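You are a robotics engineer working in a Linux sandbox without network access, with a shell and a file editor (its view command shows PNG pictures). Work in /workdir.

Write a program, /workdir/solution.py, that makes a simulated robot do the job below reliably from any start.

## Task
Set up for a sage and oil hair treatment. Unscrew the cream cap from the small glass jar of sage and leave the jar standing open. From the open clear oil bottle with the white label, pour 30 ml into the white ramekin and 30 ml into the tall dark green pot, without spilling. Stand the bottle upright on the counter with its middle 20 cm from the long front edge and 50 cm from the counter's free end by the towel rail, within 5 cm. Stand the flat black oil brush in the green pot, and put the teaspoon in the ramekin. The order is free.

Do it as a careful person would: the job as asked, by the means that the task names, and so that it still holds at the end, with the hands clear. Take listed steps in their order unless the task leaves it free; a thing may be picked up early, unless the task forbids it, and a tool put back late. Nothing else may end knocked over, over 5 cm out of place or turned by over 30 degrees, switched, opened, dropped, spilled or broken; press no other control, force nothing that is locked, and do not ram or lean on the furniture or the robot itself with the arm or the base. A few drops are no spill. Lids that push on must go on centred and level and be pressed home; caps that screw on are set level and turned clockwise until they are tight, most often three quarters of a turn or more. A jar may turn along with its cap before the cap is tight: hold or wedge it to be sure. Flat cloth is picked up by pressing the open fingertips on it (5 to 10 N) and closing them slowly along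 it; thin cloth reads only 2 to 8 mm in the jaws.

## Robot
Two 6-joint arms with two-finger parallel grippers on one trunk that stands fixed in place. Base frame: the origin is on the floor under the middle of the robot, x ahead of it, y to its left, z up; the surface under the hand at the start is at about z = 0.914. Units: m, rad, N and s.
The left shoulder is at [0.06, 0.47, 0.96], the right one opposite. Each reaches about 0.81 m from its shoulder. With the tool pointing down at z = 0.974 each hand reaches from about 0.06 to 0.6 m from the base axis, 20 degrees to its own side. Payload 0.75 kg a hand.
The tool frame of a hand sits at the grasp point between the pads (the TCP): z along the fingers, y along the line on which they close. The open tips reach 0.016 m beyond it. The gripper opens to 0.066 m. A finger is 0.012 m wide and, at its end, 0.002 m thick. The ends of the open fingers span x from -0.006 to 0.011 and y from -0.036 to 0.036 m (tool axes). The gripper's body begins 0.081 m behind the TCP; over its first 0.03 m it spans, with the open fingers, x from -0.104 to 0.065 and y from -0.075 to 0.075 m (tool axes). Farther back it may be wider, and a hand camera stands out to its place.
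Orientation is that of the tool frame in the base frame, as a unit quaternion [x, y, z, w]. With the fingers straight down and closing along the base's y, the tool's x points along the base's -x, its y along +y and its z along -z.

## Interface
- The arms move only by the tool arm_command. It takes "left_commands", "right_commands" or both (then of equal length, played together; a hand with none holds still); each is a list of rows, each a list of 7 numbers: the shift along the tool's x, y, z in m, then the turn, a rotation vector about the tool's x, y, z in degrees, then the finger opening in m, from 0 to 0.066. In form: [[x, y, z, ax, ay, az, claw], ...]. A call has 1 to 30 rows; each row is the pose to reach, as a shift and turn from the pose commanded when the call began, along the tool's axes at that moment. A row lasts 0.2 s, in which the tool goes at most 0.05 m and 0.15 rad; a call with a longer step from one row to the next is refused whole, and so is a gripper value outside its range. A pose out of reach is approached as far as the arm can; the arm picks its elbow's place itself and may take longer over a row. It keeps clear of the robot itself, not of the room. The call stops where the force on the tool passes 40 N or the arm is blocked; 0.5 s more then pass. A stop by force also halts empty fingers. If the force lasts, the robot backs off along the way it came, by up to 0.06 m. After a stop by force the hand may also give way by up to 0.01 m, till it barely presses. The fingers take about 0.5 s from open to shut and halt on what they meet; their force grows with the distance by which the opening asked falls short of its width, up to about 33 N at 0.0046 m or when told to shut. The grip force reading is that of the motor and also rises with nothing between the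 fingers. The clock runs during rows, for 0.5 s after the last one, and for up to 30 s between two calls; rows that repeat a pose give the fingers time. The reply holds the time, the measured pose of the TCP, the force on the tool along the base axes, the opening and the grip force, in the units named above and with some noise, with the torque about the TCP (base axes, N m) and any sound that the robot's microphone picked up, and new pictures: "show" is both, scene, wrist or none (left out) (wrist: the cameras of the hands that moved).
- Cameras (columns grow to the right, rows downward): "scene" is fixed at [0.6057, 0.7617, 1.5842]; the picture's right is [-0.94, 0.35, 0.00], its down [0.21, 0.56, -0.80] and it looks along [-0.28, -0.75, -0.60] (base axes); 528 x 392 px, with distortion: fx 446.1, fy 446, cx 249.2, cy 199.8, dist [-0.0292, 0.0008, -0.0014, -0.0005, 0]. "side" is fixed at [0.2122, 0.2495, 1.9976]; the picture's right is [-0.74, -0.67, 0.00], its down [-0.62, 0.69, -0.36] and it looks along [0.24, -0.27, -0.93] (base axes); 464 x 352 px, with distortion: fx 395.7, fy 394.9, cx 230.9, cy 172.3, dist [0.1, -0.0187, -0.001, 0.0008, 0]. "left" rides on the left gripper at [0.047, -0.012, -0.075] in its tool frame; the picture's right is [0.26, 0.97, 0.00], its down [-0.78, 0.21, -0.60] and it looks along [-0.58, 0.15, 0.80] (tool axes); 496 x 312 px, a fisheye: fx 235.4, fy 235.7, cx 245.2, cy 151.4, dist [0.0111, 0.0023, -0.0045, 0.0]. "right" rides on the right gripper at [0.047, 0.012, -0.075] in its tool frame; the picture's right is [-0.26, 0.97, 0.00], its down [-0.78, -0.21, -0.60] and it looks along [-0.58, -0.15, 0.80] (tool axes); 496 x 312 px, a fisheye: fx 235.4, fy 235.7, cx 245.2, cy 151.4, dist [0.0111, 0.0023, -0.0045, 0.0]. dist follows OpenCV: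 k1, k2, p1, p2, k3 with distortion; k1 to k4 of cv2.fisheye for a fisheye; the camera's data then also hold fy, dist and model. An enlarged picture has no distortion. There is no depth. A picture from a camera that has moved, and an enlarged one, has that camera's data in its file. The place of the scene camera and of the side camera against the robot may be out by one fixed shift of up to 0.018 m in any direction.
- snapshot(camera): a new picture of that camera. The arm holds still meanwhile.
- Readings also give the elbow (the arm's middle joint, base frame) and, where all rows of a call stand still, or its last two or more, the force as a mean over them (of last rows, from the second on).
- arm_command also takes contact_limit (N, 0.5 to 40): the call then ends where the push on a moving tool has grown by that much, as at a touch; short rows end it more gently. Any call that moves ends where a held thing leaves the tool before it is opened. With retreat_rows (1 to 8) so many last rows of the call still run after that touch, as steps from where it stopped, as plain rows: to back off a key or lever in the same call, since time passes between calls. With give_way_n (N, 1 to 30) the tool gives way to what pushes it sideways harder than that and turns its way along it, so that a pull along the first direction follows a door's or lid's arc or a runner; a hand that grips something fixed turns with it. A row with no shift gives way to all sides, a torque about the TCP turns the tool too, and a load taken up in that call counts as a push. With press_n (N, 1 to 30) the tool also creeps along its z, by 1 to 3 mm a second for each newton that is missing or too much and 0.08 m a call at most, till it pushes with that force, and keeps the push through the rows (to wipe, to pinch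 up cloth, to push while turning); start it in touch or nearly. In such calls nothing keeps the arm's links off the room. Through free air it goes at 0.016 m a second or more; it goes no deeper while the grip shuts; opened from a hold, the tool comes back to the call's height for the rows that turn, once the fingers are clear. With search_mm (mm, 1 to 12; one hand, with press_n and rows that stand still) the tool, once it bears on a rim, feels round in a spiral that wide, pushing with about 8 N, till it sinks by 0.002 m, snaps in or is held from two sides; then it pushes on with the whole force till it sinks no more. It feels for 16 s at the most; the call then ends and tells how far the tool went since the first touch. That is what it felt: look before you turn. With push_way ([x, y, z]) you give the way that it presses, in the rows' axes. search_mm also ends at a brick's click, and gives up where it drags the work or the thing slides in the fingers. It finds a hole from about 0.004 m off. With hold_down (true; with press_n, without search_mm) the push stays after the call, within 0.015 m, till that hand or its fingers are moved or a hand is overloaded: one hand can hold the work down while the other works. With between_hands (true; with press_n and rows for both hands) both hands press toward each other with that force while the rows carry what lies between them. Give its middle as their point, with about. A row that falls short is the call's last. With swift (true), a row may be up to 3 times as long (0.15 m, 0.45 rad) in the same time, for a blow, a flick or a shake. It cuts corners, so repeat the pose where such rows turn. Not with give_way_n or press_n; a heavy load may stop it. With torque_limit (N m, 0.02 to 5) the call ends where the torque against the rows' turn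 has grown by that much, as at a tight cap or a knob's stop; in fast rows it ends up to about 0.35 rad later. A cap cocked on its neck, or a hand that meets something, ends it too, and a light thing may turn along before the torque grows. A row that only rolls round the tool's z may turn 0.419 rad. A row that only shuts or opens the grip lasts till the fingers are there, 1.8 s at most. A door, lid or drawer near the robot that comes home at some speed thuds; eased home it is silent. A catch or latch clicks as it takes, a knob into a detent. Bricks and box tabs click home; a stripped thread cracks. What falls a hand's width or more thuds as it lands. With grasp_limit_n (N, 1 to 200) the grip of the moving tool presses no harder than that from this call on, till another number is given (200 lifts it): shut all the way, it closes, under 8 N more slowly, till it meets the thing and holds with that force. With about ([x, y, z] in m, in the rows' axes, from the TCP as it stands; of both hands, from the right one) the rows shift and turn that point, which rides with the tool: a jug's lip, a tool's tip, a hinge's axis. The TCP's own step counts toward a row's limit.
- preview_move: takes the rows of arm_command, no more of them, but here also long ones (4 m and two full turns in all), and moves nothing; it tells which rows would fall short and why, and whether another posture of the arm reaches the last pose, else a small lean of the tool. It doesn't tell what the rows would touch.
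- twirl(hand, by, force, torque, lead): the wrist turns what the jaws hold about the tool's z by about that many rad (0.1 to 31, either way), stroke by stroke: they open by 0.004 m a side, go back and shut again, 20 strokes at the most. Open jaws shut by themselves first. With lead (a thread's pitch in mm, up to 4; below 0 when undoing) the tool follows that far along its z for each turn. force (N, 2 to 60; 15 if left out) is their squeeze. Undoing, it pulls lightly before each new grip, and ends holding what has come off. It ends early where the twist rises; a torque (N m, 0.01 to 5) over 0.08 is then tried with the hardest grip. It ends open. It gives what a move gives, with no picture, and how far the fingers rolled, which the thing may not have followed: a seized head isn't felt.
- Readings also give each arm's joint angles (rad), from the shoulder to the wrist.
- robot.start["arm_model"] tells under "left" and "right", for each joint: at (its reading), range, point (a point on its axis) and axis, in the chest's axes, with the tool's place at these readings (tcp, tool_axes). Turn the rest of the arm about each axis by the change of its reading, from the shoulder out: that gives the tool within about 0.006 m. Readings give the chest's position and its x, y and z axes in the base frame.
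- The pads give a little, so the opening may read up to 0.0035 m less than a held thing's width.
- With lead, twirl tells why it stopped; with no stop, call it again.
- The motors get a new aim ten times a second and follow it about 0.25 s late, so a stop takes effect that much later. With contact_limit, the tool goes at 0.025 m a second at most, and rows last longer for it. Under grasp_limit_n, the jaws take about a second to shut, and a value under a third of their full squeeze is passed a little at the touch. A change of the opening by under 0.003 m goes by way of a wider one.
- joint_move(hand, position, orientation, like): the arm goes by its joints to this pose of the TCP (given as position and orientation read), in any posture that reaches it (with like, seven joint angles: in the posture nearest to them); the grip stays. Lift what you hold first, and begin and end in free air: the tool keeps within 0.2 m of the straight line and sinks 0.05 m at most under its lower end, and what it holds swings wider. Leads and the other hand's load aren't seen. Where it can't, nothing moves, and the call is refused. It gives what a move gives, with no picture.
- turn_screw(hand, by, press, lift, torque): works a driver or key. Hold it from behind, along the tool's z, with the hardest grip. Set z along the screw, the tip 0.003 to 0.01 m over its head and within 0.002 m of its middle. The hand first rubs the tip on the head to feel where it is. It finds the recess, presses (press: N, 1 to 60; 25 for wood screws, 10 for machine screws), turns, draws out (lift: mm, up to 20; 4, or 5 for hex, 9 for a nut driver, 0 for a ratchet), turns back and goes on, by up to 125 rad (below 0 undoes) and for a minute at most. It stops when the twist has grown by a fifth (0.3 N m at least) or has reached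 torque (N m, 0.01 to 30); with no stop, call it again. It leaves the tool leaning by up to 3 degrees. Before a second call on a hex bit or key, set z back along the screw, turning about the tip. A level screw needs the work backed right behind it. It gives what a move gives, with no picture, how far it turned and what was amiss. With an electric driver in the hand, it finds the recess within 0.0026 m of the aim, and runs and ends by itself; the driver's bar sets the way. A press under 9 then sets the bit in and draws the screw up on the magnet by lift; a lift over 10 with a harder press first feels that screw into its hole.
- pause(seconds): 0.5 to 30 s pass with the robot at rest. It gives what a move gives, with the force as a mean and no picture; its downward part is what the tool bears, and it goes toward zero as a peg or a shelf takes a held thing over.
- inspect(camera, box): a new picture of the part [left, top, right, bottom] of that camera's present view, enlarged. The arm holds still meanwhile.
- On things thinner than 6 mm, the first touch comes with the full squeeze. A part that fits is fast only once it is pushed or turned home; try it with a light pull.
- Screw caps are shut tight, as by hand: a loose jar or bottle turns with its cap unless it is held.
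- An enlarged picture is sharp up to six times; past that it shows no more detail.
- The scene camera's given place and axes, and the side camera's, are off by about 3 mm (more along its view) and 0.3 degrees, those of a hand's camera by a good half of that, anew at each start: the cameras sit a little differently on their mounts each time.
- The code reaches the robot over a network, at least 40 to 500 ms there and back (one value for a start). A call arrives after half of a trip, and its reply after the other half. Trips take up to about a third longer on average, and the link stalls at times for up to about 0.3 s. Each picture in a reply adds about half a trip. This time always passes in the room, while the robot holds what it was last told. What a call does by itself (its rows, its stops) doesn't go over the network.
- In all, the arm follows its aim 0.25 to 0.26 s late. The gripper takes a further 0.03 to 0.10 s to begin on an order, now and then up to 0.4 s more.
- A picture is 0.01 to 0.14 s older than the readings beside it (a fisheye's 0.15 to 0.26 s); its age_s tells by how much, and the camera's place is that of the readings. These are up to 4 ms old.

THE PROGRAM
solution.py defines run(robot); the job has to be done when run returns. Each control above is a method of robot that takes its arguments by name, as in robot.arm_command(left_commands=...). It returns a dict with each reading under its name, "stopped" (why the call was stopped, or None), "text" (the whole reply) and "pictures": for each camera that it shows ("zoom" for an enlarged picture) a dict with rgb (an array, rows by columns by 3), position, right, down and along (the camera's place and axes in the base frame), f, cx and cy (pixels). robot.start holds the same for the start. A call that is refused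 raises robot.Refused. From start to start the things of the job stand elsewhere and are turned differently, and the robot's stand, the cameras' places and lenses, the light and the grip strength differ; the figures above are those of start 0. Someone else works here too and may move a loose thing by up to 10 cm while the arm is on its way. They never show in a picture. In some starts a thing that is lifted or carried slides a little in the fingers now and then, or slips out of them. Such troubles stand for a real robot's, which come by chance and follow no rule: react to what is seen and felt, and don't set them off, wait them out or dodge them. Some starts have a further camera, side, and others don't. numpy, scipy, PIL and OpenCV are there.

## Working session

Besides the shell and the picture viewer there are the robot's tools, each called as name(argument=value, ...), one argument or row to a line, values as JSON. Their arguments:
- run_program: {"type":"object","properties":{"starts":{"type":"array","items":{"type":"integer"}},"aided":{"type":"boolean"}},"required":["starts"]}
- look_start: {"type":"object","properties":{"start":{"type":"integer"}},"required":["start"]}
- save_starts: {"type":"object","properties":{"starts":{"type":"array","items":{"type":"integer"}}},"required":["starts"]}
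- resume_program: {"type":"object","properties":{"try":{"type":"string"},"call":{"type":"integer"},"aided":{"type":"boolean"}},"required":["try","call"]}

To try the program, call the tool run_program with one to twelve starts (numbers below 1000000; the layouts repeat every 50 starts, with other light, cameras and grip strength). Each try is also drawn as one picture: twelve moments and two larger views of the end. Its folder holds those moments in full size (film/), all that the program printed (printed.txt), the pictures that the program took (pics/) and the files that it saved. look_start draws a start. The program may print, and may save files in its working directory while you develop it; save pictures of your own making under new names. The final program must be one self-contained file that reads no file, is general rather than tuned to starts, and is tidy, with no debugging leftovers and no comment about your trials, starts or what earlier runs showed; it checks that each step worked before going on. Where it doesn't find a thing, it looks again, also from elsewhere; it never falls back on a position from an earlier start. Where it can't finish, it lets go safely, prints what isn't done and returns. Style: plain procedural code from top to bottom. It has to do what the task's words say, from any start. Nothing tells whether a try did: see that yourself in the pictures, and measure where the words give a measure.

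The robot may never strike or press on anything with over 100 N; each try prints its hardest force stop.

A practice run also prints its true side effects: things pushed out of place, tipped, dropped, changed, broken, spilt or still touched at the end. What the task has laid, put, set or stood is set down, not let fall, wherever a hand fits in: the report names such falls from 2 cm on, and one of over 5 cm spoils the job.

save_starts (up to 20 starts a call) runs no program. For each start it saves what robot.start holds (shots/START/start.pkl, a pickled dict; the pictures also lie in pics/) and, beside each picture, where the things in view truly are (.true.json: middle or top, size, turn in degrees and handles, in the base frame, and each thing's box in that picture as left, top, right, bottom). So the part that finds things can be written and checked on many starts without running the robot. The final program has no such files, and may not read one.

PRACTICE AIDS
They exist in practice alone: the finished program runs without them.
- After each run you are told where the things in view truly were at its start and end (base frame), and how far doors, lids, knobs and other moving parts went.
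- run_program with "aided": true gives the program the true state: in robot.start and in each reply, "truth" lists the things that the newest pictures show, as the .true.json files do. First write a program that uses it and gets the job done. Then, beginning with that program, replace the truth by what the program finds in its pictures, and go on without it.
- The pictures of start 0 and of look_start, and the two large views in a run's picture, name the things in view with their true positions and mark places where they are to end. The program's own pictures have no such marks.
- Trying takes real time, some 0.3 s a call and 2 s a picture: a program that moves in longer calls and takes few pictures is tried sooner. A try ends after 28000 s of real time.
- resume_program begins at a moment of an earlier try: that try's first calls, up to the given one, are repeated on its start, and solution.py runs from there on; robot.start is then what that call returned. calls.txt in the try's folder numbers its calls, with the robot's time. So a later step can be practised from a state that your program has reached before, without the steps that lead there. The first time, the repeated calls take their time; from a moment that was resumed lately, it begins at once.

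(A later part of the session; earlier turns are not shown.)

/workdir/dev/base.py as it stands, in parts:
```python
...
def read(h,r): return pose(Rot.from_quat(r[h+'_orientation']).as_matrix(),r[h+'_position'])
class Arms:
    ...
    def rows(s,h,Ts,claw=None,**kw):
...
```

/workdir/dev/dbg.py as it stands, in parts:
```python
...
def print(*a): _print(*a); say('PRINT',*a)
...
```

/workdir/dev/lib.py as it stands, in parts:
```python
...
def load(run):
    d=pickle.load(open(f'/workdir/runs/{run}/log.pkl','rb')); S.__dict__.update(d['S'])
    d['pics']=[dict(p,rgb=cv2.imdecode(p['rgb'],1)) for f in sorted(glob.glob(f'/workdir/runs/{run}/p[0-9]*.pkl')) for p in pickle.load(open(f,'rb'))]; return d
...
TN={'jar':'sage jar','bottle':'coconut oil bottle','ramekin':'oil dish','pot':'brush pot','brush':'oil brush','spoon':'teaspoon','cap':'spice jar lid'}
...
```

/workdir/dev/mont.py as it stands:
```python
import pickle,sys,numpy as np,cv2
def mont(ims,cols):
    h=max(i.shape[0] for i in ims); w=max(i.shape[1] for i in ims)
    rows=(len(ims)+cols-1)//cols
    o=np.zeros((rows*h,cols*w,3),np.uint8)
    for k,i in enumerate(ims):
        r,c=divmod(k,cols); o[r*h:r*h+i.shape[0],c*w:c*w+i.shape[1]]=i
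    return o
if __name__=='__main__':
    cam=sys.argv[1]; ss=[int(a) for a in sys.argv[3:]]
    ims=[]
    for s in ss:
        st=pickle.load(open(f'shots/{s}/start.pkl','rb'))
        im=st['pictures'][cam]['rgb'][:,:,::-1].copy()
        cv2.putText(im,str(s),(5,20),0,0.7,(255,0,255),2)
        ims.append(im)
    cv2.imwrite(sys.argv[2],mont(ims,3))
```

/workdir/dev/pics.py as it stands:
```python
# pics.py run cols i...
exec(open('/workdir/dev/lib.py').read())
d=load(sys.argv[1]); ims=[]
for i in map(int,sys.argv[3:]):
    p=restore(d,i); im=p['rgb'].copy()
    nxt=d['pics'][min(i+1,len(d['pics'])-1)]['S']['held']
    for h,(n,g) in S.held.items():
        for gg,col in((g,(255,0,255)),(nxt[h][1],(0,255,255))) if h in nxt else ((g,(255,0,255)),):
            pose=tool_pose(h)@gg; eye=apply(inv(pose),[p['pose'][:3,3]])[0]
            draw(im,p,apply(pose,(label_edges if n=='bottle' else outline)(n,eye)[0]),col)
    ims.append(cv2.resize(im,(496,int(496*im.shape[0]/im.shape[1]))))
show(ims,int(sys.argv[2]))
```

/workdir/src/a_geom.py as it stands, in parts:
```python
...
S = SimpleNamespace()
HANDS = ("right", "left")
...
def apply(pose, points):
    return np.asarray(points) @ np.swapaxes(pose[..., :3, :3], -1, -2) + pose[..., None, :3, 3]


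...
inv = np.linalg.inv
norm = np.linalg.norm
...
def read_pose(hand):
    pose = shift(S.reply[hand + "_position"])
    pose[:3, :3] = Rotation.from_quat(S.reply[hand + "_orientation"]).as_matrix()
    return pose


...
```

```bash
cd /workdir; cat > dev/slips.py <<'EOF'
exec(open('/workdir/dev/lib.py').read())
for run in sorted(os.listdir('runs')):
    if run[:3]<'011' or not os.path.exists(f'runs/{run}/log.pkl'): continue
    d=pickle.load(open(f'runs/{run}/log.pkl','rb')); S.__dict__.update(d['S']); prev={}; out=[]
    for n,l in enumerate(d['log']):
        r=l['r']
        if 'left_position' not in r: continue
        S.reply=r; T={t['name']:t for t in r.get('truth') or []}
        for h in HANDS:
            gap=r[h+'_finger_gap']; shut=r[h+'_finger_force']>3 or (h in prev and prev[h][0]); rows=l['args'].get(h+'_commands')
            if rows and rows[-1][6]>0: prev.pop(h,None); continue
            tool=read_pose(h)
            if h not in prev:
                if rows and rows[-1][6]==0 and T:
                    k=min((k for k in('bottle','brush','spoon','jar','cap') if TN[k] in T),key=lambda k:norm(np.array(T[TN[k]]['centre'])-tool[:3,3]),default=None)
                    if k: prev[h]=(k,apply(inv(tool),[T[TN[k]]['centre']])[0],gap,tool[2,3],r['clock'],tool[2,3],r['clock'])
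                continue
            k,c,g,z,t,z0,t0=prev[h]
            c2=apply(inv(tool),[T[TN[k]]['centre']])[0] if TN[k] in T else c
            if norm(c2-c)>.011 or gap<.6*g or (r['stopped'] and 'left the tool' in r['stopped']):
                out.append(f"   {n} {h} {k} moved {((c2-c)*1e3).round()} gap {g}->{gap} lift {z-z0:.3f}->{tool[2,3]-z0:.3f} held {t-t0:.0f}->{r['clock']-t0:.0f}s tilt {T.get(TN[k],{}).get('tilt')} {(r['stopped'] or '')[:70]}")
            prev[h]=(k,c2,gap,tool[2,3],r['clock'],z0,t0)
    if out: print(run); print('\n'.join(out[:7]))
EOF
python dev/slips.py
```

```text
012_start16
   55 right bottle moved [19.  1. 21.] gap 0.0437->0.0433 lift 0.031->0.082 held 3->10s tilt 4 
   94 right bottle moved [ -7.   5. -13.] gap 0.0436->0.0436 lift 0.027->0.052 held 3->9s tilt 1 
   104 right bottle moved [-15.  17.  -0.] gap 0.0436->0.0436 lift 0.024->0.026 held 16->21s tilt 75 
   107 right bottle moved [ 15. -20.  -1.] gap 0.0436->0.0436 lift 0.025->0.025 held 28->31s tilt 2 
   111 right bottle moved [-15.  16.  -0.] gap 0.0436->0.0436 lift 0.025->0.025 held 31->38s tilt 76 
   114 right bottle moved [ 15. -21.  -1.] gap 0.0436->0.0433 lift 0.023->0.022 held 42->47s tilt 1 
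   118 right bottle moved [-15.  18.   0.] gap 0.0433->0.0433 lift 0.022->0.021 held 47->52s tilt 76 
012_start26
   92 right bottle moved [10. -6. -1.] gap 0.0435->0.0435 lift 0.084->0.085 held 134->139s tilt 1 
   203 right cap moved [  8. -10.  -0.] gap 0.0436->0.0436 lift 0.000->0.002 held 0->7s tilt 0 
   204 right cap moved [-5. 11.  0.] gap 0.0436->0.0436 lift 0.002->0.003 held 7->14s tilt 0 
   286 right spoon moved [  7. -14.   4.] gap 0.0072->0.0072 lift 0.031->0.087 held 2->12s tilt 37 
   287 right spoon moved [ 4. 18.  0.] gap 0.0072->0.0072 lift 0.087->0.103 held 12->19s tilt 28 
012_start48
   59 left bottle moved [7. 3. 9.] gap 0.0432->0.0432 lift 0.101->0.127 held 24->35s tilt 4 
   90 left bottle moved [  2. -10.  10.] gap 0.0445->0.0444 lift 0.030->0.061 held 4->11s tilt 1 
   105 left bottle moved [18. 14.  1.] gap 0.0446->0.0446 lift 0.047->0.046 held 25->31s tilt 74 
   108 left bottle moved [-18. -16.  -1.] gap 0.0446->0.0446 lift 0.045->0.045 held 38->42s tilt 0 
   112 left bottle moved [18. 14.  0.] gap 0.0446->0.0446 lift 0.045->0.045 held 42->48s tilt 74 
   115 left bottle moved [-18. -17.  -1.] gap 0.0446->0.0446 lift 0.045->0.045 held 54->58s tilt 1 
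   119 left bottle moved [17. 15.  1.] gap 0.0446->0.0446 lift 0.045->0.044 held 58->65s tilt 74 
012_start5
   86 left bottle moved [ 2. -9. -7.] gap 0.0426->0.0423 lift 0.031->0.057 held 4->13s tilt 2 
   172 right bottle moved [ 8. -7.  5.] gap 0.0439->0.0439 lift 0.028->0.048 held 4->12s tilt 2 
   210 left spoon moved [-11.   2.   2.] gap 0.007->0.007 lift 0.030->0.117 held 5->14s tilt 39 
012_start7
   235 left spoon moved [-27. -10.  44.] gap 0.0069->0.0 lift 0.029->0.066 held 5->11s tilt 18 stopped in row 6 (left hand): the held thing left the tool; the comman
014_start26
   77 right bottle moved [ -4.  -3. -10.] gap 0.0431->0.0431 lift 0.029->0.052 held 3->12s tilt 1 
   83 right bottle moved [-7.  9.  1.] gap 0.0431->0.0431 lift 0.031->0.031 held 15->20s tilt 75 
   86 right bottle moved [ 6. -9. -0.] gap 0.0432->0.0432 lift 0.031->0.030 held 25->29s tilt 1 
   92 right bottle moved [  6. -10.  -1.] gap 0.0432->0.0432 lift 0.030->0.030 held 38->41s tilt 1 
   98 right bottle moved [ 7. -9.  0.] gap 0.0432->0.0432 lift 0.029->0.028 held 50->54s tilt 1 
   104 right bottle moved [ 6. -9. -1.] gap 0.0432->0.0432 lift 0.027->0.028 held 64->68s tilt 1 
   114 right bottle moved [-11.   5.  -0.] gap 0.0432->0.0432 lift 0.083->0.082 held 76->81s tilt 80 
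014_start33
   150 right cap moved [  6. -11.   0.] gap 0.0445->0.0445 lift 0.000->0.002 held 0->7s tilt 0 
   151 right cap moved [-4. 12.  0.] gap 0.0445->0.0445 lift 0.002->0.004 held 7->13s tilt 2 
   374 right bottle moved [-4. -5.  9.] gap 0.0442->0.0442 lift 0.100->0.154 held 12->24s tilt 16 
014_start43
   65 right bottle moved [12. -2. 22.] gap 0.0444->0.0444 lift 0.031->0.081 held 3->10s tilt 0 
   75 right bottle moved [ 12. -19.   1.] gap 0.0444->0.0444 lift 0.062->0.057 held 14->18s tilt 76 
   78 right bottle moved [-10.  21.   0.] gap 0.0444->0.0444 lift 0.055->0.055 held 23->26s tilt 0 
   82 right bottle moved [ 11. -18.  -0.] gap 0.0444->0.0444 lift 0.055->0.055 held 26->30s tilt 76 
   85 right bottle moved [-11.  22.  -0.] gap 0.0444->0.0444 lift 0.053->0.053 held 34->38s tilt 1 
   89 right bottle moved [ 12. -19.   1.] gap 0.0444->0.0444 lift 0.053->0.052 held 38->42s tilt 77 
   92 right bottle moved [-11.  22.  -0.] gap 0.0444->0.0444 lift 0.053->0.052 held 45->49s tilt 2 
014_start48
   211 left bottle moved [-5. 14.  0.] gap 0.0436->0.0436 lift 0.088->0.084 held 16->20s tilt 81 
   214 left bottle moved [  6. -15.  -0.] gap 0.0436->0.0436 lift 0.083->0.083 held 26->29s tilt 1 
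   218 left bottle moved [-7. 14.  1.] gap 0.0436->0.0436 lift 0.083->0.083 held 29->34s tilt 81 
   221 left bottle moved [  5. -16.   0.] gap 0.0436->0.0436 lift 0.083->0.082 held 39->43s tilt 1 
   225 left bottle moved [-6. 14. -1.] gap 0.0436->0.0436 lift 0.082->0.081 held 43->48s tilt 81 
   228 left bottle moved [  6. -17.  -1.] gap 0.0436->0.0436 lift 0.081->0.081 held 54->58s tilt 1 
   232 left bottle moved [ 6. -5. 16.] gap 0.0436->0.0436 lift 0.081->0.048 held 58->66s tilt 2 
015_start24
   104 right bottle moved [-12.   5.  -1.] gap 0.0435->0.0435 lift 0.042->0.043 held 13->18s tilt 75 
   107 right bottle moved [12. -7.  1.] gap 0.0435->0.0435 lift 0.043->0.042 held 22->26s tilt 1 
   111 right bottle moved [-11.   6.  -1.] gap 0.0435->0.0435 lift 0.042->0.042 held 26->30s tilt 76 
   114 right bottle moved [11. -8.  0.] gap 0.0435->0.0434 lift 0.042->0.041 held 35->39s tilt 1 
   118 right bottle moved [-11.   6.  -1.] gap 0.0434->0.0434 lift 0.041->0.042 held 39->43s tilt 76 
   121 right bottle moved [12. -8.  0.] gap 0.0434->0.0434 lift 0.041->0.041 held 47->50s tilt 1 
   158 right bottle moved [-8. -3. -8.] gap 0.0429->0.0429 lift 0.031->0.080 held 3->12s tilt 4 
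015_start27
   417 left brush moved [ 5. -2. 14.] gap 0.0108->0.0108 lift 0.236->0.152 held 20->23s tilt 115 
015_start28
   56 right bottle moved [-16.  -5. -39.] gap 0.0425->0.0425 lift 0.031->0.030 held 3->11s tilt 1 
   63 right bottle moved [-14. -18.   1.] gap 0.0425->0.0425 lift 0.004->0.004 held 14->18s tilt 75 
   66 right bottle moved [12. 22. -2.] gap 0.0425->0.0425 lift 0.003->0.004 held 23->27s tilt 1 
   69 right bottle moved [-11. -17.  -2.] gap 0.0425->0.0419 lift 0.004->0.003 held 27->31s tilt 77 
   72 right bottle moved [13. 21. -1.] gap 0.0419->0.0417 lift 0.003->0.003 held 34->38s tilt 1 
   125 right bottle moved [-15.   3. -26.] gap 0.0435->0.0435 lift 0.039->-0.005 held 11->19s tilt 1 
   175 left bottle moved [  5. -21.  -0.] gap 0.0434->0.0434 lift 0.089->0.095 held 12->16s tilt 78 
015_start33
   94 left bottle moved [ -0. -13.   1.] gap 0.0429->0.0429 lift 0.028->0.027 held 23->27s tilt 0 
   97 left bottle moved [ 2. 11. -1.] gap 0.0429->0.0429 lift 0.027->0.025 held 27->32s tilt 76 
   100 left bottle moved [ -1. -13.   1.] gap 0.0429->0.0429 lift 0.025->0.024 held 37->41s tilt 1 
   103 left bottle moved [ 2. 11. -0.] gap 0.0429->0.0429 lift 0.024->0.024 held 41->46s tilt 77 
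   106 left bottle moved [ -1. -13.  -0.] gap 0.0429->0.0429 lift 0.022->0.024 held 53->57s tilt 1 
   125 left bottle moved [8. 8. 1.] gap 0.0421->0.0421 lift 0.088->0.088 held 77->82s tilt 80 
   128 left bottle moved [ -7. -10.  -1.] gap 0.0418->0.0418 lift 0.087->0.087 held 86->90s tilt 2 
015_start39
   229 right spoon moved [-9. -5. 40.] gap 0.0077->0.0 lift 0.033->0.040 held 4->6s tilt 18 stopped in row 3 (right hand): the held thing left the tool; the comma
   278 right spoon moved [-2.  1.  3.] gap 0.0067->0.0012 lift 0.002->0.002 held 31->32s tilt 91 
016_start5
   97 left brush moved [-7. -5. 11.] gap 0.0105->0.0105 lift 0.026->0.241 held 2->9s tilt 83 
017_start250
   373 left brush moved [11. -6.  3.] gap 0.0111->0.0111 lift 0.029->0.225 held 3->11s tilt 94 
017_start252
   114 right bottle moved [8. 8. 0.] gap 0.0434->0.0434 lift 0.093->0.094 held 91->95s tilt 80 
   117 right bottle moved [-8. -9. -1.] gap 0.0434->0.0434 lift 0.092->0.092 held 99->103s tilt 2 
   125 right bottle moved [-7. -9.  0.] gap 0.0432->0.0432 lift 0.092->0.091 held 112->116s tilt 2 
   130 right bottle moved [8. 8. 0.] gap 0.0432->0.0432 lift 0.091->0.090 held 119->123s tilt 81 
   133 right bottle moved [ -7. -10.  -1.] gap 0.0432->0.0432 lift 0.088->0.088 held 126->130s tilt 2 
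   138 right bottle moved [8. 8. 0.] gap 0.0432->0.0432 lift 0.088->0.089 held 132->136s tilt 81 
   141 right bottle moved [ -7. -10.  -1.] gap 0.0432->0.0432 lift 0.089->0.090 held 141->145s tilt 2 
017_start253
   193 left bottle moved [  2. -36.  -1.] gap 0.0438->0.0433 lift 0.091->0.093 held 26->31s tilt 82 
   196 left bottle moved [ 3. 39.  0.] gap 0.0433->0.0426 lift 0.094->0.095 held 35->39s tilt 3 
   395 right cap moved [-5. 10. -0.] gap 0.0443->0.0443 lift 0.001->0.000 held 7->13s tilt 1 
   499 left brush moved [ 14. -21. -22.] gap 0.0107->0.0107 lift 0.028->0.214 held 3->10s tilt 82 
017_start256
   55 right bottle moved [  3. -11.  15.] gap 0.0433->0.0433 lift 0.026->0.100 held 2->16s tilt 17 
   64 right bottle moved [14.  8.  1.] gap 0.0433->0.0433 lift 0.050->0.051 held 23->28s tilt 76 
   67 right bottle moved [-15. -11.  -1.] gap 0.0433->0.0433 lift 0.050->0.049 held 33->37s tilt 0 
   72 right bottle moved [14.  8. -0.] gap 0.0433->0.0433 lift 0.049->0.049 held 40->45s tilt 76 
   75 right bottle moved [-14. -10.  -0.] gap 0.0433->0.0433 lift 0.048->0.047 held 49->53s tilt 1 
   80 right bottle moved [15.  9.  0.] gap 0.0433->0.0433 lift 0.047->0.048 held 56->61s tilt 76 
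   83 right bottle moved [-15. -11.  -1.] gap 0.0433->0.0433 lift 0.047->0.047 held 65->69s tilt 0 
017_start260
   54 right bottle moved [ 5.  5. 15.] gap 0.044->0.044 lift 0.029->0.040 held 3->11s tilt 0 
   109 left bottle moved [16. 14.  1.] gap 0.0432->0.0432 lift 0.040->0.044 held 13->17s tilt 76 
   112 left bottle moved [-15. -16.  -1.] gap 0.0432->0.0432 lift 0.046->0.046 held 21->25s tilt 1 
   117 left bottle moved [15. 14.  0.] gap 0.0432->0.0432 lift 0.048->0.049 held 28->32s tilt 76 
   120 left bottle moved [-16. -16.  -0.] gap 0.0432->0.0432 lift 0.050->0.050 held 36->40s tilt 1 
   125 left bottle moved [16. 13.  1.] gap 0.0432->0.0432 lift 0.051->0.052 held 43->47s tilt 76 
   128 left bottle moved [-16. -16.  -1.] gap 0.0432->0.0432 lift 0.052->0.053 held 51->55s tilt 1 
018_start262
   67 right bottle moved [  8. -10.   1.] gap 0.0431->0.0431 lift 0.046->0.045 held 17->22s tilt 76 
   70 right bottle moved [-4. 11. -1.] gap 0.0431->0.0429 lift 0.046->0.047 held 27->31s tilt 2 
   75 right bottle moved [ 7. -9. -1.] gap 0.0429->0.0429 lift 0.047->0.046 held 34->39s tilt 76 
   78 right bottle moved [-7. 12.  0.] gap 0.0429->0.0429 lift 0.046->0.045 held 43->47s tilt 1 
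   83 right bottle moved [ 10. -10.   0.] gap 0.0429->0.0429 lift 0.045->0.044 held 50->55s tilt 77 
   86 right bottle moved [-8. 11.  0.] gap 0.0429->0.0429 lift 0.044->0.044 held 61->65s tilt 1 
   99 right bottle moved [ -1.   6. -16.] gap 0.0429->0.041 lift 0.092->0.027 held 77->84s tilt 0 
018_start263
   53 right bottle moved [ -7.  -1. -12.] gap 0.0442->0.0442 lift 0.032->0.013 held 4->16s tilt 1 
   94 right bottle moved [ 8. -8.  0.] gap 0.0437->0.0437 lift 0.036->0.037 held 15->20s tilt 76 
   97 right bottle moved [-8.  9.  0.] gap 0.0437->0.0437 lift 0.037->0.037 held 25->28s tilt 1 
   101 right bottle moved [ 8. -8. -1.] gap 0.0437->0.0437 lift 0.037->0.037 held 31->36s tilt 76 
   104 right bottle moved [-7.  9. -0.] gap 0.0437->0.0437 lift 0.036->0.036 held 41->45s tilt 1 
   111 right bottle moved [-8.  9.  1.] gap 0.0437->0.0437 lift 0.034->0.035 held 57->61s tilt 1 
018_start264
   190 right bottle moved [ -9.  10. -13.] gap 0.0431->0.0431 lift 0.033->0.013 held 3->10s tilt 0 
018_start279
   53 right bottle moved [ 3. -5. 13.] gap 0.0437->0.0435 lift 0.031->0.072 held 3->15s tilt 3 
   63 right bottle moved [10.  6.  0.] gap 0.0435->0.0435 lift 0.049->0.044 held 20->24s tilt 75 
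   66 right bottle moved [-9. -8. -1.] gap 0.0435->0.0435 lift 0.049->0.043 held 31->35s tilt 1 
   74 right bottle moved [-10.  -9.  -0.] gap 0.0435->0.0435 lift 0.045->0.046 held 45->49s tilt 1 
   79 right bottle moved [9. 8. 1.] gap 0.0435->0.0435 lift 0.044->0.052 held 52->56s tilt 76 
   82 right bottle moved [-10.  -9.  -1.] gap 0.0435->0.0435 lift 0.047->0.044 held 60->64s tilt 1 
   87 right bottle moved [9. 8. 1.] gap 0.0435->0.0435 lift 0.041->0.043 held 66->70s tilt 76 
018_start280
   66 right bottle moved [ 1. 21. -1.] gap 0.0431->0.0431 lift 0.037->0.032 held 13->19s tilt 75 
   69 right bottle moved [  0. -22.   2.] gap 0.0431->0.0431 lift 0.031->0.030 held 23->27s tilt 2 
   74 right bottle moved [ 2. 20. -1.] gap 0.0431->0.0431 lift 0.030->0.029 held 29->35s tilt 75 
   77 right bottle moved [  0. -23.   2.] gap 0.0431->0.0431 lift 0.029->0.029 held 39->43s tilt 1 
   82 right bottle moved [ 2. 20. -2.] gap 0.0431->0.0429 lift 0.028->0.028 held 46->51s tilt 76 
   85 right bottle moved [  1. -23.   2.] gap 0.0429->0.043 lift 0.028->0.028 held 55->58s tilt 1 
   90 right bottle moved [ 2. 20. -1.] gap 0.043->0.043 lift 0.028->0.028 held 61->66s tilt 76 
019_start282
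   77 right bottle moved [75.  2. 59.] gap 0.0437->0.021 lift 0.029->0.096 held 3->10s tilt 16 stopped in row 16 (right hand): the force on the tool passed its limit
   131 right bottle moved [  3.  -6. -14.] gap 0.021->0.021 lift 0.094->0.088 held 117->125s tilt 6 
   196 right bottle moved [-6. 71. -1.] gap 0.0213->0.0001 lift 0.087->0.034 held 194->199s tilt 90 stopped in row 10 (right hand): the held thing left the tool; the comm
   410 right spoon moved [ 0.  2. -2.] gap 0.007->0.0012 lift 0.000->0.023 held 0->2s tilt 92 
   471 right spoon moved [-9.  3. -8.] gap 0.0062->0.0062 lift 0.074->0.060 held 26->28s tilt 160 
019_start284
   62 right bottle moved [ 4. 10.  1.] gap 0.0432->0.0432 lift 0.042->0.043 held 14->20s tilt 75 
   65 right bottle moved [ -4. -12.   0.] gap 0.0432->0.0432 lift 0.042->0.042 held 26->30s tilt 0 
   70 right bottle moved [ 5. 10. -1.] gap 0.0432->0.0432 lift 0.041->0.040 held 33->39s tilt 76 
   73 right bottle moved [ -3. -12.   0.] gap 0.0432->0.0432 lift 0.039->0.039 held 44->48s tilt 0 
   78 right bottle moved [ 5. 11.  1.] gap 0.0432->0.0432 lift 0.039->0.039 held 51->57s tilt 76 
   81 right bottle moved [ -4. -12.  -1.] gap 0.0432->0.0432 lift 0.039->0.039 held 62->66s tilt 0 
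   89 right bottle moved [ -3. -12.  -1.] gap 0.0432->0.0432 lift 0.038->0.037 held 78->82s tilt 0 
019_start285
   54 right bottle moved [15. -8. 28.] gap 0.0441->0.0441 lift 0.033->0.069 held 3->12s tilt 3 
   91 right bottle moved [ -8.   3. -11.] gap 0.0431->0.0431 lift 0.030->0.046 held 3->9s tilt 1 
   101 right bottle moved [-12.  17.   1.] gap 0.0431->0.0431 lift 0.027->0.026 held 14->18s tilt 75 
   104 right bottle moved [ 12. -20.   0.] gap 0.0431->0.0431 lift 0.023->0.022 held 22->26s tilt 1 
   109 right bottle moved [-12.  17.   0.] gap 0.0431->0.0431 lift 0.022->0.023 held 28->33s tilt 76 
   112 right bottle moved [ 11. -20.  -0.] gap 0.0431->0.0431 lift 0.021->0.021 held 37->41s tilt 1 
   117 right bottle moved [-11.  17.   0.] gap 0.0431->0.0431 lift 0.020->0.020 held 44->48s tilt 76 
019_start287
   139 right bottle moved [  5.  -6. -10.] gap 0.0415->0.0405 lift 0.086->0.025 held 135->142s tilt 2 
   183 left spoon moved [15.  9.  2.] gap 0.0076->0.0076 lift 0.031->0.120 held 3->10s tilt 35 
   261 right cap moved [-6. 11. -0.] gap 0.044->0.044 lift 0.000->0.002 held 0->7s tilt 0 
   262 right cap moved [  4. -14.   0.] gap 0.044->0.044 lift 0.002->0.003 held 7->12s tilt 0 
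   313 right jar moved [41. 70. 22.] gap 0.0397->0.0 lift 0.026->0.038 held 2->6s tilt 0 stopped in row 14 (right hand): the held thing left the tool; the comm
   381 left brush moved [  2.  11. -18.] gap 0.0106->0.0106 lift 0.029->0.228 held 3->9s tilt 79 
019_start288
   65 right bottle moved [ -7. -10.  -0.] gap 0.0435->0.0435 lift 0.034->0.034 held 14->19s tilt 75 
   68 right bottle moved [ 8. 12. -1.] gap 0.0435->0.0435 lift 0.034->0.034 held 24->28s tilt 0 
   73 right bottle moved [ -7. -10.   0.] gap 0.0435->0.0435 lift 0.034->0.033 held 31->36s tilt 76 
   76 right bottle moved [ 7. 13. -1.] gap 0.0435->0.0435 lift 0.033->0.033 held 40->44s tilt 1 
   81 right bottle moved [ -8. -11.  -1.] gap 0.0435->0.0435 lift 0.033->0.033 held 47->52s tilt 76 
   84 right bottle moved [ 7. 13.  0.] gap 0.0435->0.0435 lift 0.033->0.032 held 56->60s tilt 1 
   101 right bottle moved [-10. -13.   1.] gap 0.0435->0.0435 lift 0.085->0.089 held 77->83s tilt 79 
019_start290
   67 right bottle moved [ -5. -24.   2.] gap 0.0432->0.0432 lift 0.042->0.041 held 10->14s tilt 77 
   70 right bottle moved [ 3. 27. -2.] gap 0.0432->0.0432 lift 0.041->0.041 held 17->21s tilt 2 
   75 right bottle moved [ -4. -23.   2.] gap 0.0432->0.0432 lift 0.040->0.041 held 24->27s tilt 77 
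   78 right bottle moved [ 3. 26. -3.] gap 0.0432->0.0432 lift 0.040->0.039 held 31->35s tilt 1 
   93 right bottle moved [ -5. -23.   2.] gap 0.0432->0.0432 lift 0.089->0.084 held 46->50s tilt 80 
   96 right bottle moved [ 3. 25. -3.] gap 0.0432->0.0432 lift 0.083->0.082 held 55->58s tilt 2 
   101 right bottle moved [ -5. -23.   2.] gap 0.0432->0.0432 lift 0.082->0.082 held 61->65s tilt 81 
```

```bash
cd /workdir; python dev/pics.py 019_start282 3 32 35 36 53 54 55; sed -n 80,330p src/d_find.py
```

```text
            if colour is not None and last > first:
                radial = spin(2, facing + np.linspace(first, last, int((last - first) * radius / 0.004) + 2))[:, :3, 0]
                lines.append((radius * radial + z * UP, radial[1:] + way * UP, colour))
        slant = norm(eye[:2]) / norm(eye - top * UP)
        for radial in spin(2, facing + np.array([-half, half]))[:, :3, 0] if half else ():
            heights = np.linspace(foot, top, int((top - foot) * slant / 0.004) + 2)
            lines.append((radius * radial + np.outer(heights, UP), radial, wall_colour))
    return edge_points(lines, eye)


def edge_points(lines, eye):
    points, normals, colours = [], [], []
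    for line, outward, colour in lines:
        points.append((line[1:] + line[:-1]) / 2)
        normal = np.cross(np.diff(line, axis=0), points[-1] - eye)
        normals.append(normal * np.sign((normal * outward).sum(1))[:, None] / norm(normal, axis=1)[:, None])
        colours += [int(colour)] * len(normal)
    return np.vstack(points), np.vstack(normals), np.array(colours)


def ramp(values, low, high):
    return np.clip((values - low) / (high - low), 0, 1)


def colour_layers(picture):
    """How pale, green, dark and unlike wood each pixel is, and its colour with the wood's grain and glare taken out."""
    rgb = blur(picture["rgb"].astype(np.float32), 0.6) + 1
    red, green, blue = np.moveaxis(rgb, -1, 0)
    sure = (red > 90) & (blue < 0.3 * red) & (green < 0.8 * red)
    picture["even"] = rgb = rgb / (np.median(red[sure]) if sure.mean() > 0.03 else 180)
    red, green, blue = np.moveaxis(rgb, -1, 0)
    span = int(min(0.055 * picture["f"] / max(picture["pose"][2, 3] - COUNTER, 0.1), 150))
    glare = cv2.morphologyEx(blur(blue, span / 12), cv2.MORPH_OPEN, np.ones((span, span)))
    glare = np.clip(1.2 * glare - 0.12, 0, 0.45) * ramp(red, 0.85, 1.0)
    wood = ramp((blue - glare) / red, 0.27, 0.13) * ramp(green / red, 0.92, 0.82)
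    solid, bright = 1 - wood * ramp(red, 0.15, 0.3), np.maximum(red, green)
    plain = solid[..., None] * rgb + (1 - solid[..., None]) * np.float32([0.9, 0.5, 0.0])
    return np.dstack([solid * ramp(bright, 0.55, 0.8) * ramp(green / red, 0.78, 0.88), ramp(red / green, 0.95, 0.75),
                      solid * ramp(bright - glare, 0.9, 0.7), solid]), plain


def paint_balls(mask, picture, balls):
    ray = balls[:, :3] - picture["pose"][:3, 3]
    depth = norm(ray, axis=1) if picture.get("model") == "fisheye" else ray @ picture["pose"][:3, 2]
    ahead = (ray @ picture["pose"][:3, 2] > 0.2 * norm(ray, axis=1)) & (depth > balls[:, 3])
    for pixel, size in zip(project(picture, balls[ahead, :3]), (balls[:, 3] / depth)[ahead]):
        cv2.circle(mask, tuple(int(v) for v in pixel), int(picture["f"] * np.tan(np.arcsin(size))) + 1, 0, -1)


def prepare(picture):
    """Adds the picture's colour layers, and a mask of what the robot and its load do not hide."""
    picture["colours"], picture["plain"] = colour_layers(picture)
    mask = np.ones(picture["rgb"].shape[:2], np.float32)
    for hand in HANDS:
        gap, tool = S.reply[hand + "_finger_gap"], tool_pose(hand)
        if picture["camera"] != hand:
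            centres, radii = arm_balls(hand, joints(hand), gap)
            upper = apply(true_links(hand, joints(hand))[0], UPPER_ARM_BALLS[:, :3])
            paint_balls(mask, picture, np.r_[np.c_[centres, radii + 0.004], np.c_[upper, UPPER_ARM_BALLS[:, 3]]])
            continue
        for side in (-1, 1):
            corners = [(x, side * (gap / 2 + y), z) for xs, ys, z in FINGER for x in xs for y in ys]
            pixels = project(dict(picture, pose=picture["mount"]), np.linspace(corners, corners[::-1], 5).reshape(-1, 3))
            cv2.fillConvexPoly(mask, cv2.convexHull(pixels.astype(np.int32)), 0)
        mask[shrink(picture["rgb"].max(-1) < 8, 3)] = 0
    picture["free"] = mask
    picture["held"] = {name: tool_pose(hand) @ pose for hand, (name, pose) in S.held.items()}
    return picture


FINGER = [((-0.008, 0.008), (-0.001, 0.004), 0.018), ((-0.033, 0.02), (-0.001, 0.03), -0.045),
          ((-0.04, 0.0), (0.0, 0.045), -0.05)]


def open_view(picture, name, where=None):
    """The mask of what neither the robot nor the other things hide; those behind `where` do not count."""
    mask, eye = picture["free"].copy(), picture["pose"][:3, 3]
    for other, pose in {**S.place, **picture["held"]}.items():
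        if other != name:
            balls = placed_balls(other, pose)
            if where is not None:
                balls = balls[norm(balls[:, :3] - eye, axis=1) < norm(where - eye)]
            paint_balls(mask, picture, balls)
    return mask


def candidates(name, pictures, near=None):
    """The likeliest poses of the thing on the counter, by its colours and its shape."""
    cell = 3 * MAP_STEP
    grid = map_grid(3)
    masks = [open_view(picture, name) for picture in pictures]

    def layer(colour, height):
        total, weight = 0, 1e-3
        for picture, mask in zip(pictures, masks):
            points = grid + height * UP
            size = pixel_size(picture, points)
            smooth = blur(picture["colours"][..., colour], max(0.3, 0.3 * cell / np.percentile(size, 10)))
            image, seen = sample(picture, np.dstack([smooth, mask]), points)
            trust = seen * image[..., 1] / (1 + (size / 0.004) ** 2)
            total, weight = total + trust * image[..., 0], weight + trust
        return (total / weight).astype(np.float32)

    def contrast(image, inside, around):
        return cv2.filter2D(image, -1, (inside / inside.sum() - around / around.sum()).astype(np.float32))

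    x, y = np.meshgrid(*[np.arange(-38, 39) * cell] * 2, indexing="ij")
    scores, yaws = [], [0.0]
    if name in FLAT:
        yaws = np.arange(72) * np.pi / 36
        image, stations = layer(SOLID, 0.006), FLAT[name]
        for yaw in yaws:
            along, across = x * np.cos(yaw) + y * np.sin(yaw), np.abs(y * np.cos(yaw) - x * np.sin(yaw))
            beyond = np.maximum(across - np.interp(along, *stations[1:-1, :2].T), np.abs(along) - stations[-1, 0])
            scores.append(contrast(image, ramp(beyond, cell / 2, -cell / 2), (beyond > cell) & (beyond < 0.012)))
    else:
        radius, foot, top, _, wall_colour, top_colour = ROUND[name][0]
        beyond = np.hypot(x, y) - radius
        inside, around = (beyond < 0) & (beyond > -0.022), (beyond > cell) & (beyond < 0.014)
        scores.append(0.7 * contrast(layer(top_colour, top), inside, around)
                      + 0.3 * contrast(layer(SOLID, HEIGHT[name] / 3), inside, around))
    scores = np.array(scores)
    allowed = ((grid[..., 0] > S.edge) & (grid[..., 0] < S.edge + (0.29 if near is None else 0.36)) & (grid[..., 1] < S.end)
               & (grid[..., 1] > S.end - 1.0))
    if near is not None:
        allowed &= norm(grid[..., :2] - near[:2, 3], axis=-1) < 0.14
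    best, found = np.where(allowed, scores.max(0), -1), []
    while len(found) < 3 and best.max() > 0.15:
        i, j = np.unravel_index(best.argmax(), best.shape)
        found.append((shift(grid[i, j]) @ spin(2, yaws[scores[:, i, j].argmax()]), best[i, j]))
        best[(norm(grid - grid[i, j], axis=-1) < 0.025) | (best < 0.6 * found[0][1])] = -1
    return found


def fit(name, views, spread, frame=np.eye(4), edges=outline, stay=0.0):
    """Shifts and turns the thing, by about `spread` along the frame's axes, until its outline lies on edges.

    Each view is a picture and the thing's expected pose in it. Gives the change of the pose in the thing's own
    frame, the share of the outline that shows as an edge and the share of it that is in view. The pose only
    changes if that puts a share of more than `stay` on edges.
    """
    prepared = []
    for picture, pose in views:
        eye = apply(inv(pose), [picture["pose"][:3, 3]])[0]
        points, normals, colours = edges(name, eye)
        mask = open_view(picture, name, pose[:3, 3])
        pixel = norm(points - eye, axis=1) / picture["f"]
        local = dict(picture, pose=inv(pose) @ picture["pose"])
        free, seen = sample(local, mask, points[None])
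        keep = (seen & (free > 0.9))[0]
        if keep.sum() > 5:
            prepared.append((local, points[keep], normals[keep], colours[keep], pixel[keep], keep.mean()))
    if not prepared:
        return np.eye(4), 0.0, 0.0
    weights = np.array([share / (np.median(pixel) + 0.0007) for *_, pixel, share in prepared])

    def support(changes, reach):
        shares = []
        for local, points, normals, colours, pixel, _ in prepared:
            step = normals * np.maximum(1.3 * pixel, reach)[:, None]
            inner, outer = [project(local, apply(changes, points + way * step)).astype(np.float32) for way in (-1, 1)]
            jump = cv2.remap(local["plain"], inner, None, 1) - cv2.remap(local["plain"], outer, None, 1)
            right = np.take_along_axis(cv2.remap(local["colours"], inner, None, 1), colours[None, :, None], -1)[..., 0]
            shares.append((np.tanh(norm(jump, axis=-1) / 0.3) * (0.2 + 0.8 * right)).mean(1))
        return weights @ shares / weights.sum()

    random = np.random.default_rng(0)
    mean, scatter = np.zeros(6), np.eye(6)
    for count, reach in ((1500, 0.003), (500, 0.002), (300, 0.0014), (300, 0.001), (300, 0.0007), (300, 0.0005), (300, 0.0004)):
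        trials = random.multivariate_normal(mean, scatter, count)
        x = trials * spread
        changes = frame @ shift(x[:, :3]) @ spin(2, x[:, 5]) @ spin(1, x[:, 4]) @ spin(0, x[:, 3]) @ inv(frame)
        scores = support(changes, reach)
        best = np.argsort(0.004 * (trials ** 2 * (spread > 0)).sum(1) - scores)[:20]
        mean, scatter = trials[best].mean(0), 1.5 * np.cov(trials[best].T) + 0.05 * scatter
    unchanged, in_view = support(np.eye(4)[None], reach)[0], max(share for *_, share in prepared)
    if unchanged + stay > scores[best[0]]:
        return np.eye(4), unchanged, in_view
    return changes[best[0]], scores[best[0]], in_view


def refit(name, pictures, pose):
    """The pose of a thing on the counter that is close to this one, how well it fits and how much of it shows."""
    spread = np.array([0.004, 0.004, 0, 0, 0, rad(3) * (name in FLAT)])
    change, quality, share = fit(name, [(picture, pose) for picture in pictures], spread)
    return pose @ change, quality, share


def find(name, pictures, near=None, least=0.0):
    """The thing's pose on the counter, or None if the pictures do not show it clearly and better than `least`."""
    best, found = 0, None
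    for pose, score in candidates(name, pictures, near):
        pose, quality, share = refit(name, pictures, pose)
        if quality > max(CLEAR[name], least) and share > 0.3 and quality + score / 2 > best:
            best, found = quality + score / 2, pose
    return found


def leaning_in(name, vessel, pictures):
    """The pose in which the pictures best show the thing's handle leaning out over the vessel's rim, and how clearly."""
    on_rim, slopes, slide = RESTING[name]
    yaw, skew, slope = combos(rad(np.arange(0, 360, 4)), rad(np.arange(-24, 25, 6)), rad(slopes))
    rim = shift(S.place[vessel][:3, 3]) @ spin(2, yaw) @ shift(0.006 - ROUND[vessel][0][0], 0, HEIGHT[vessel] + 0.002)
    x = np.linspace(FLAT[name][0, 0] + 0.008, on_rim, 14)
    handle = np.c_[x, 0 * x, np.interp(x, *FLAT[name][:, [0, 2]].T)]
    poses = rim @ spin(2, skew) @ spin(1, slope) @ shift(-handle[-1])
    points, scores = apply(poses, handle[:-2]), []
    for picture in pictures:
        across = np.cross(poses[:, None, :3, 0], points - picture["pose"][:3, 3])
        across *= 0.011 / norm(across, axis=-1, keepdims=True)
        left, middle, right = [sample(picture, picture["plain"], points + way * across)[0] for way in (-1, 0, 1)]
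        colour = sample(picture, picture["colours"][..., int(FLAT[name][0, 3])] * picture["free"], points)[0]
        ridge = np.minimum(norm(middle - left, axis=-1), norm(middle - right, axis=-1))
        scores.append((np.tanh(ridge / 0.3) * colour).mean(1))
    as_put = norm(points[:, 0] - apply(S.place[name], handle)[0], axis=1) < slide
    score = sum(scores) / max(len(scores), 1) * np.where(as_put, 1, 0.85)
    return poses[score.argmax()], score.max()


def find_counter(pictures):
    """Where the wood ends toward the robot and toward the left."""
    grid = map_grid(2)
    wood = np.full(grid.shape[:2], np.nan)
    for picture in pictures:
        image, seen = sample(picture, np.dstack([picture["colours"][..., SOLID], picture["free"]]), grid)
        seen &= (image[..., 1] > 0.9) & (pixel_size(picture, grid) < 0.008)
        wood = np.fmin(wood, np.where(seen, 1 - 2 * image[..., 0], np.nan))
    wood = np.where(wood > 0, wood, np.nan_to_num(wood) / (1 + len(pictures))) * (grid[..., 1] > -0.4)
    counter = np.cumsum(np.cumsum(wood[::-1], 0)[::-1], 1)
    i, j = np.unravel_index(counter.argmax(), counter.shape)
    S.edge, S.end = grid[i, j, :2]


def sharpen_counter(pictures):
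    """Sets the counter's front edge and free end to the first step toward the wood's red, coming from outside."""
    inward, along = np.meshgrid(np.arange(-65, 31) * 0.001, np.arange(0.02, 0.8, 0.004))
    moves = []
    for side, (x, y) in enumerate(((inward, along), (0.4 * along, inward))):
        points = np.stack([S.edge + x, S.end - y, np.full(x.shape, COUNTER)], -1)
        steps = [np.zeros((1, x.shape[1] - 6))]
        for picture in pictures:
            if (picture["pose"][0, 3] > S.edge, picture["pose"][1, 3] < S.end)[side]:
                image, seen = sample(picture, np.dstack([picture["even"] + 0.05, picture["free"]]), points)
                seen &= (image[..., 3] > 0.9) & (pixel_size(picture, points) < 0.0055)
                red = np.log(np.where(seen, image[..., 0], np.nan) / (image[..., 1] + 1e-6))
                steps.append(red[:, 6:] - red[:, :-6])
        step = np.nanpercentile(np.concatenate(steps), 40, axis=0)
        first = (step > 0.25 * step.max()).argmax()
        moves.append(inward[0, 3 + first + step[first:first + 8].argmax()] * (step.max() > 0.05))
    S.edge, S.end = S.edge + moves[0], S.end - moves[1]
```

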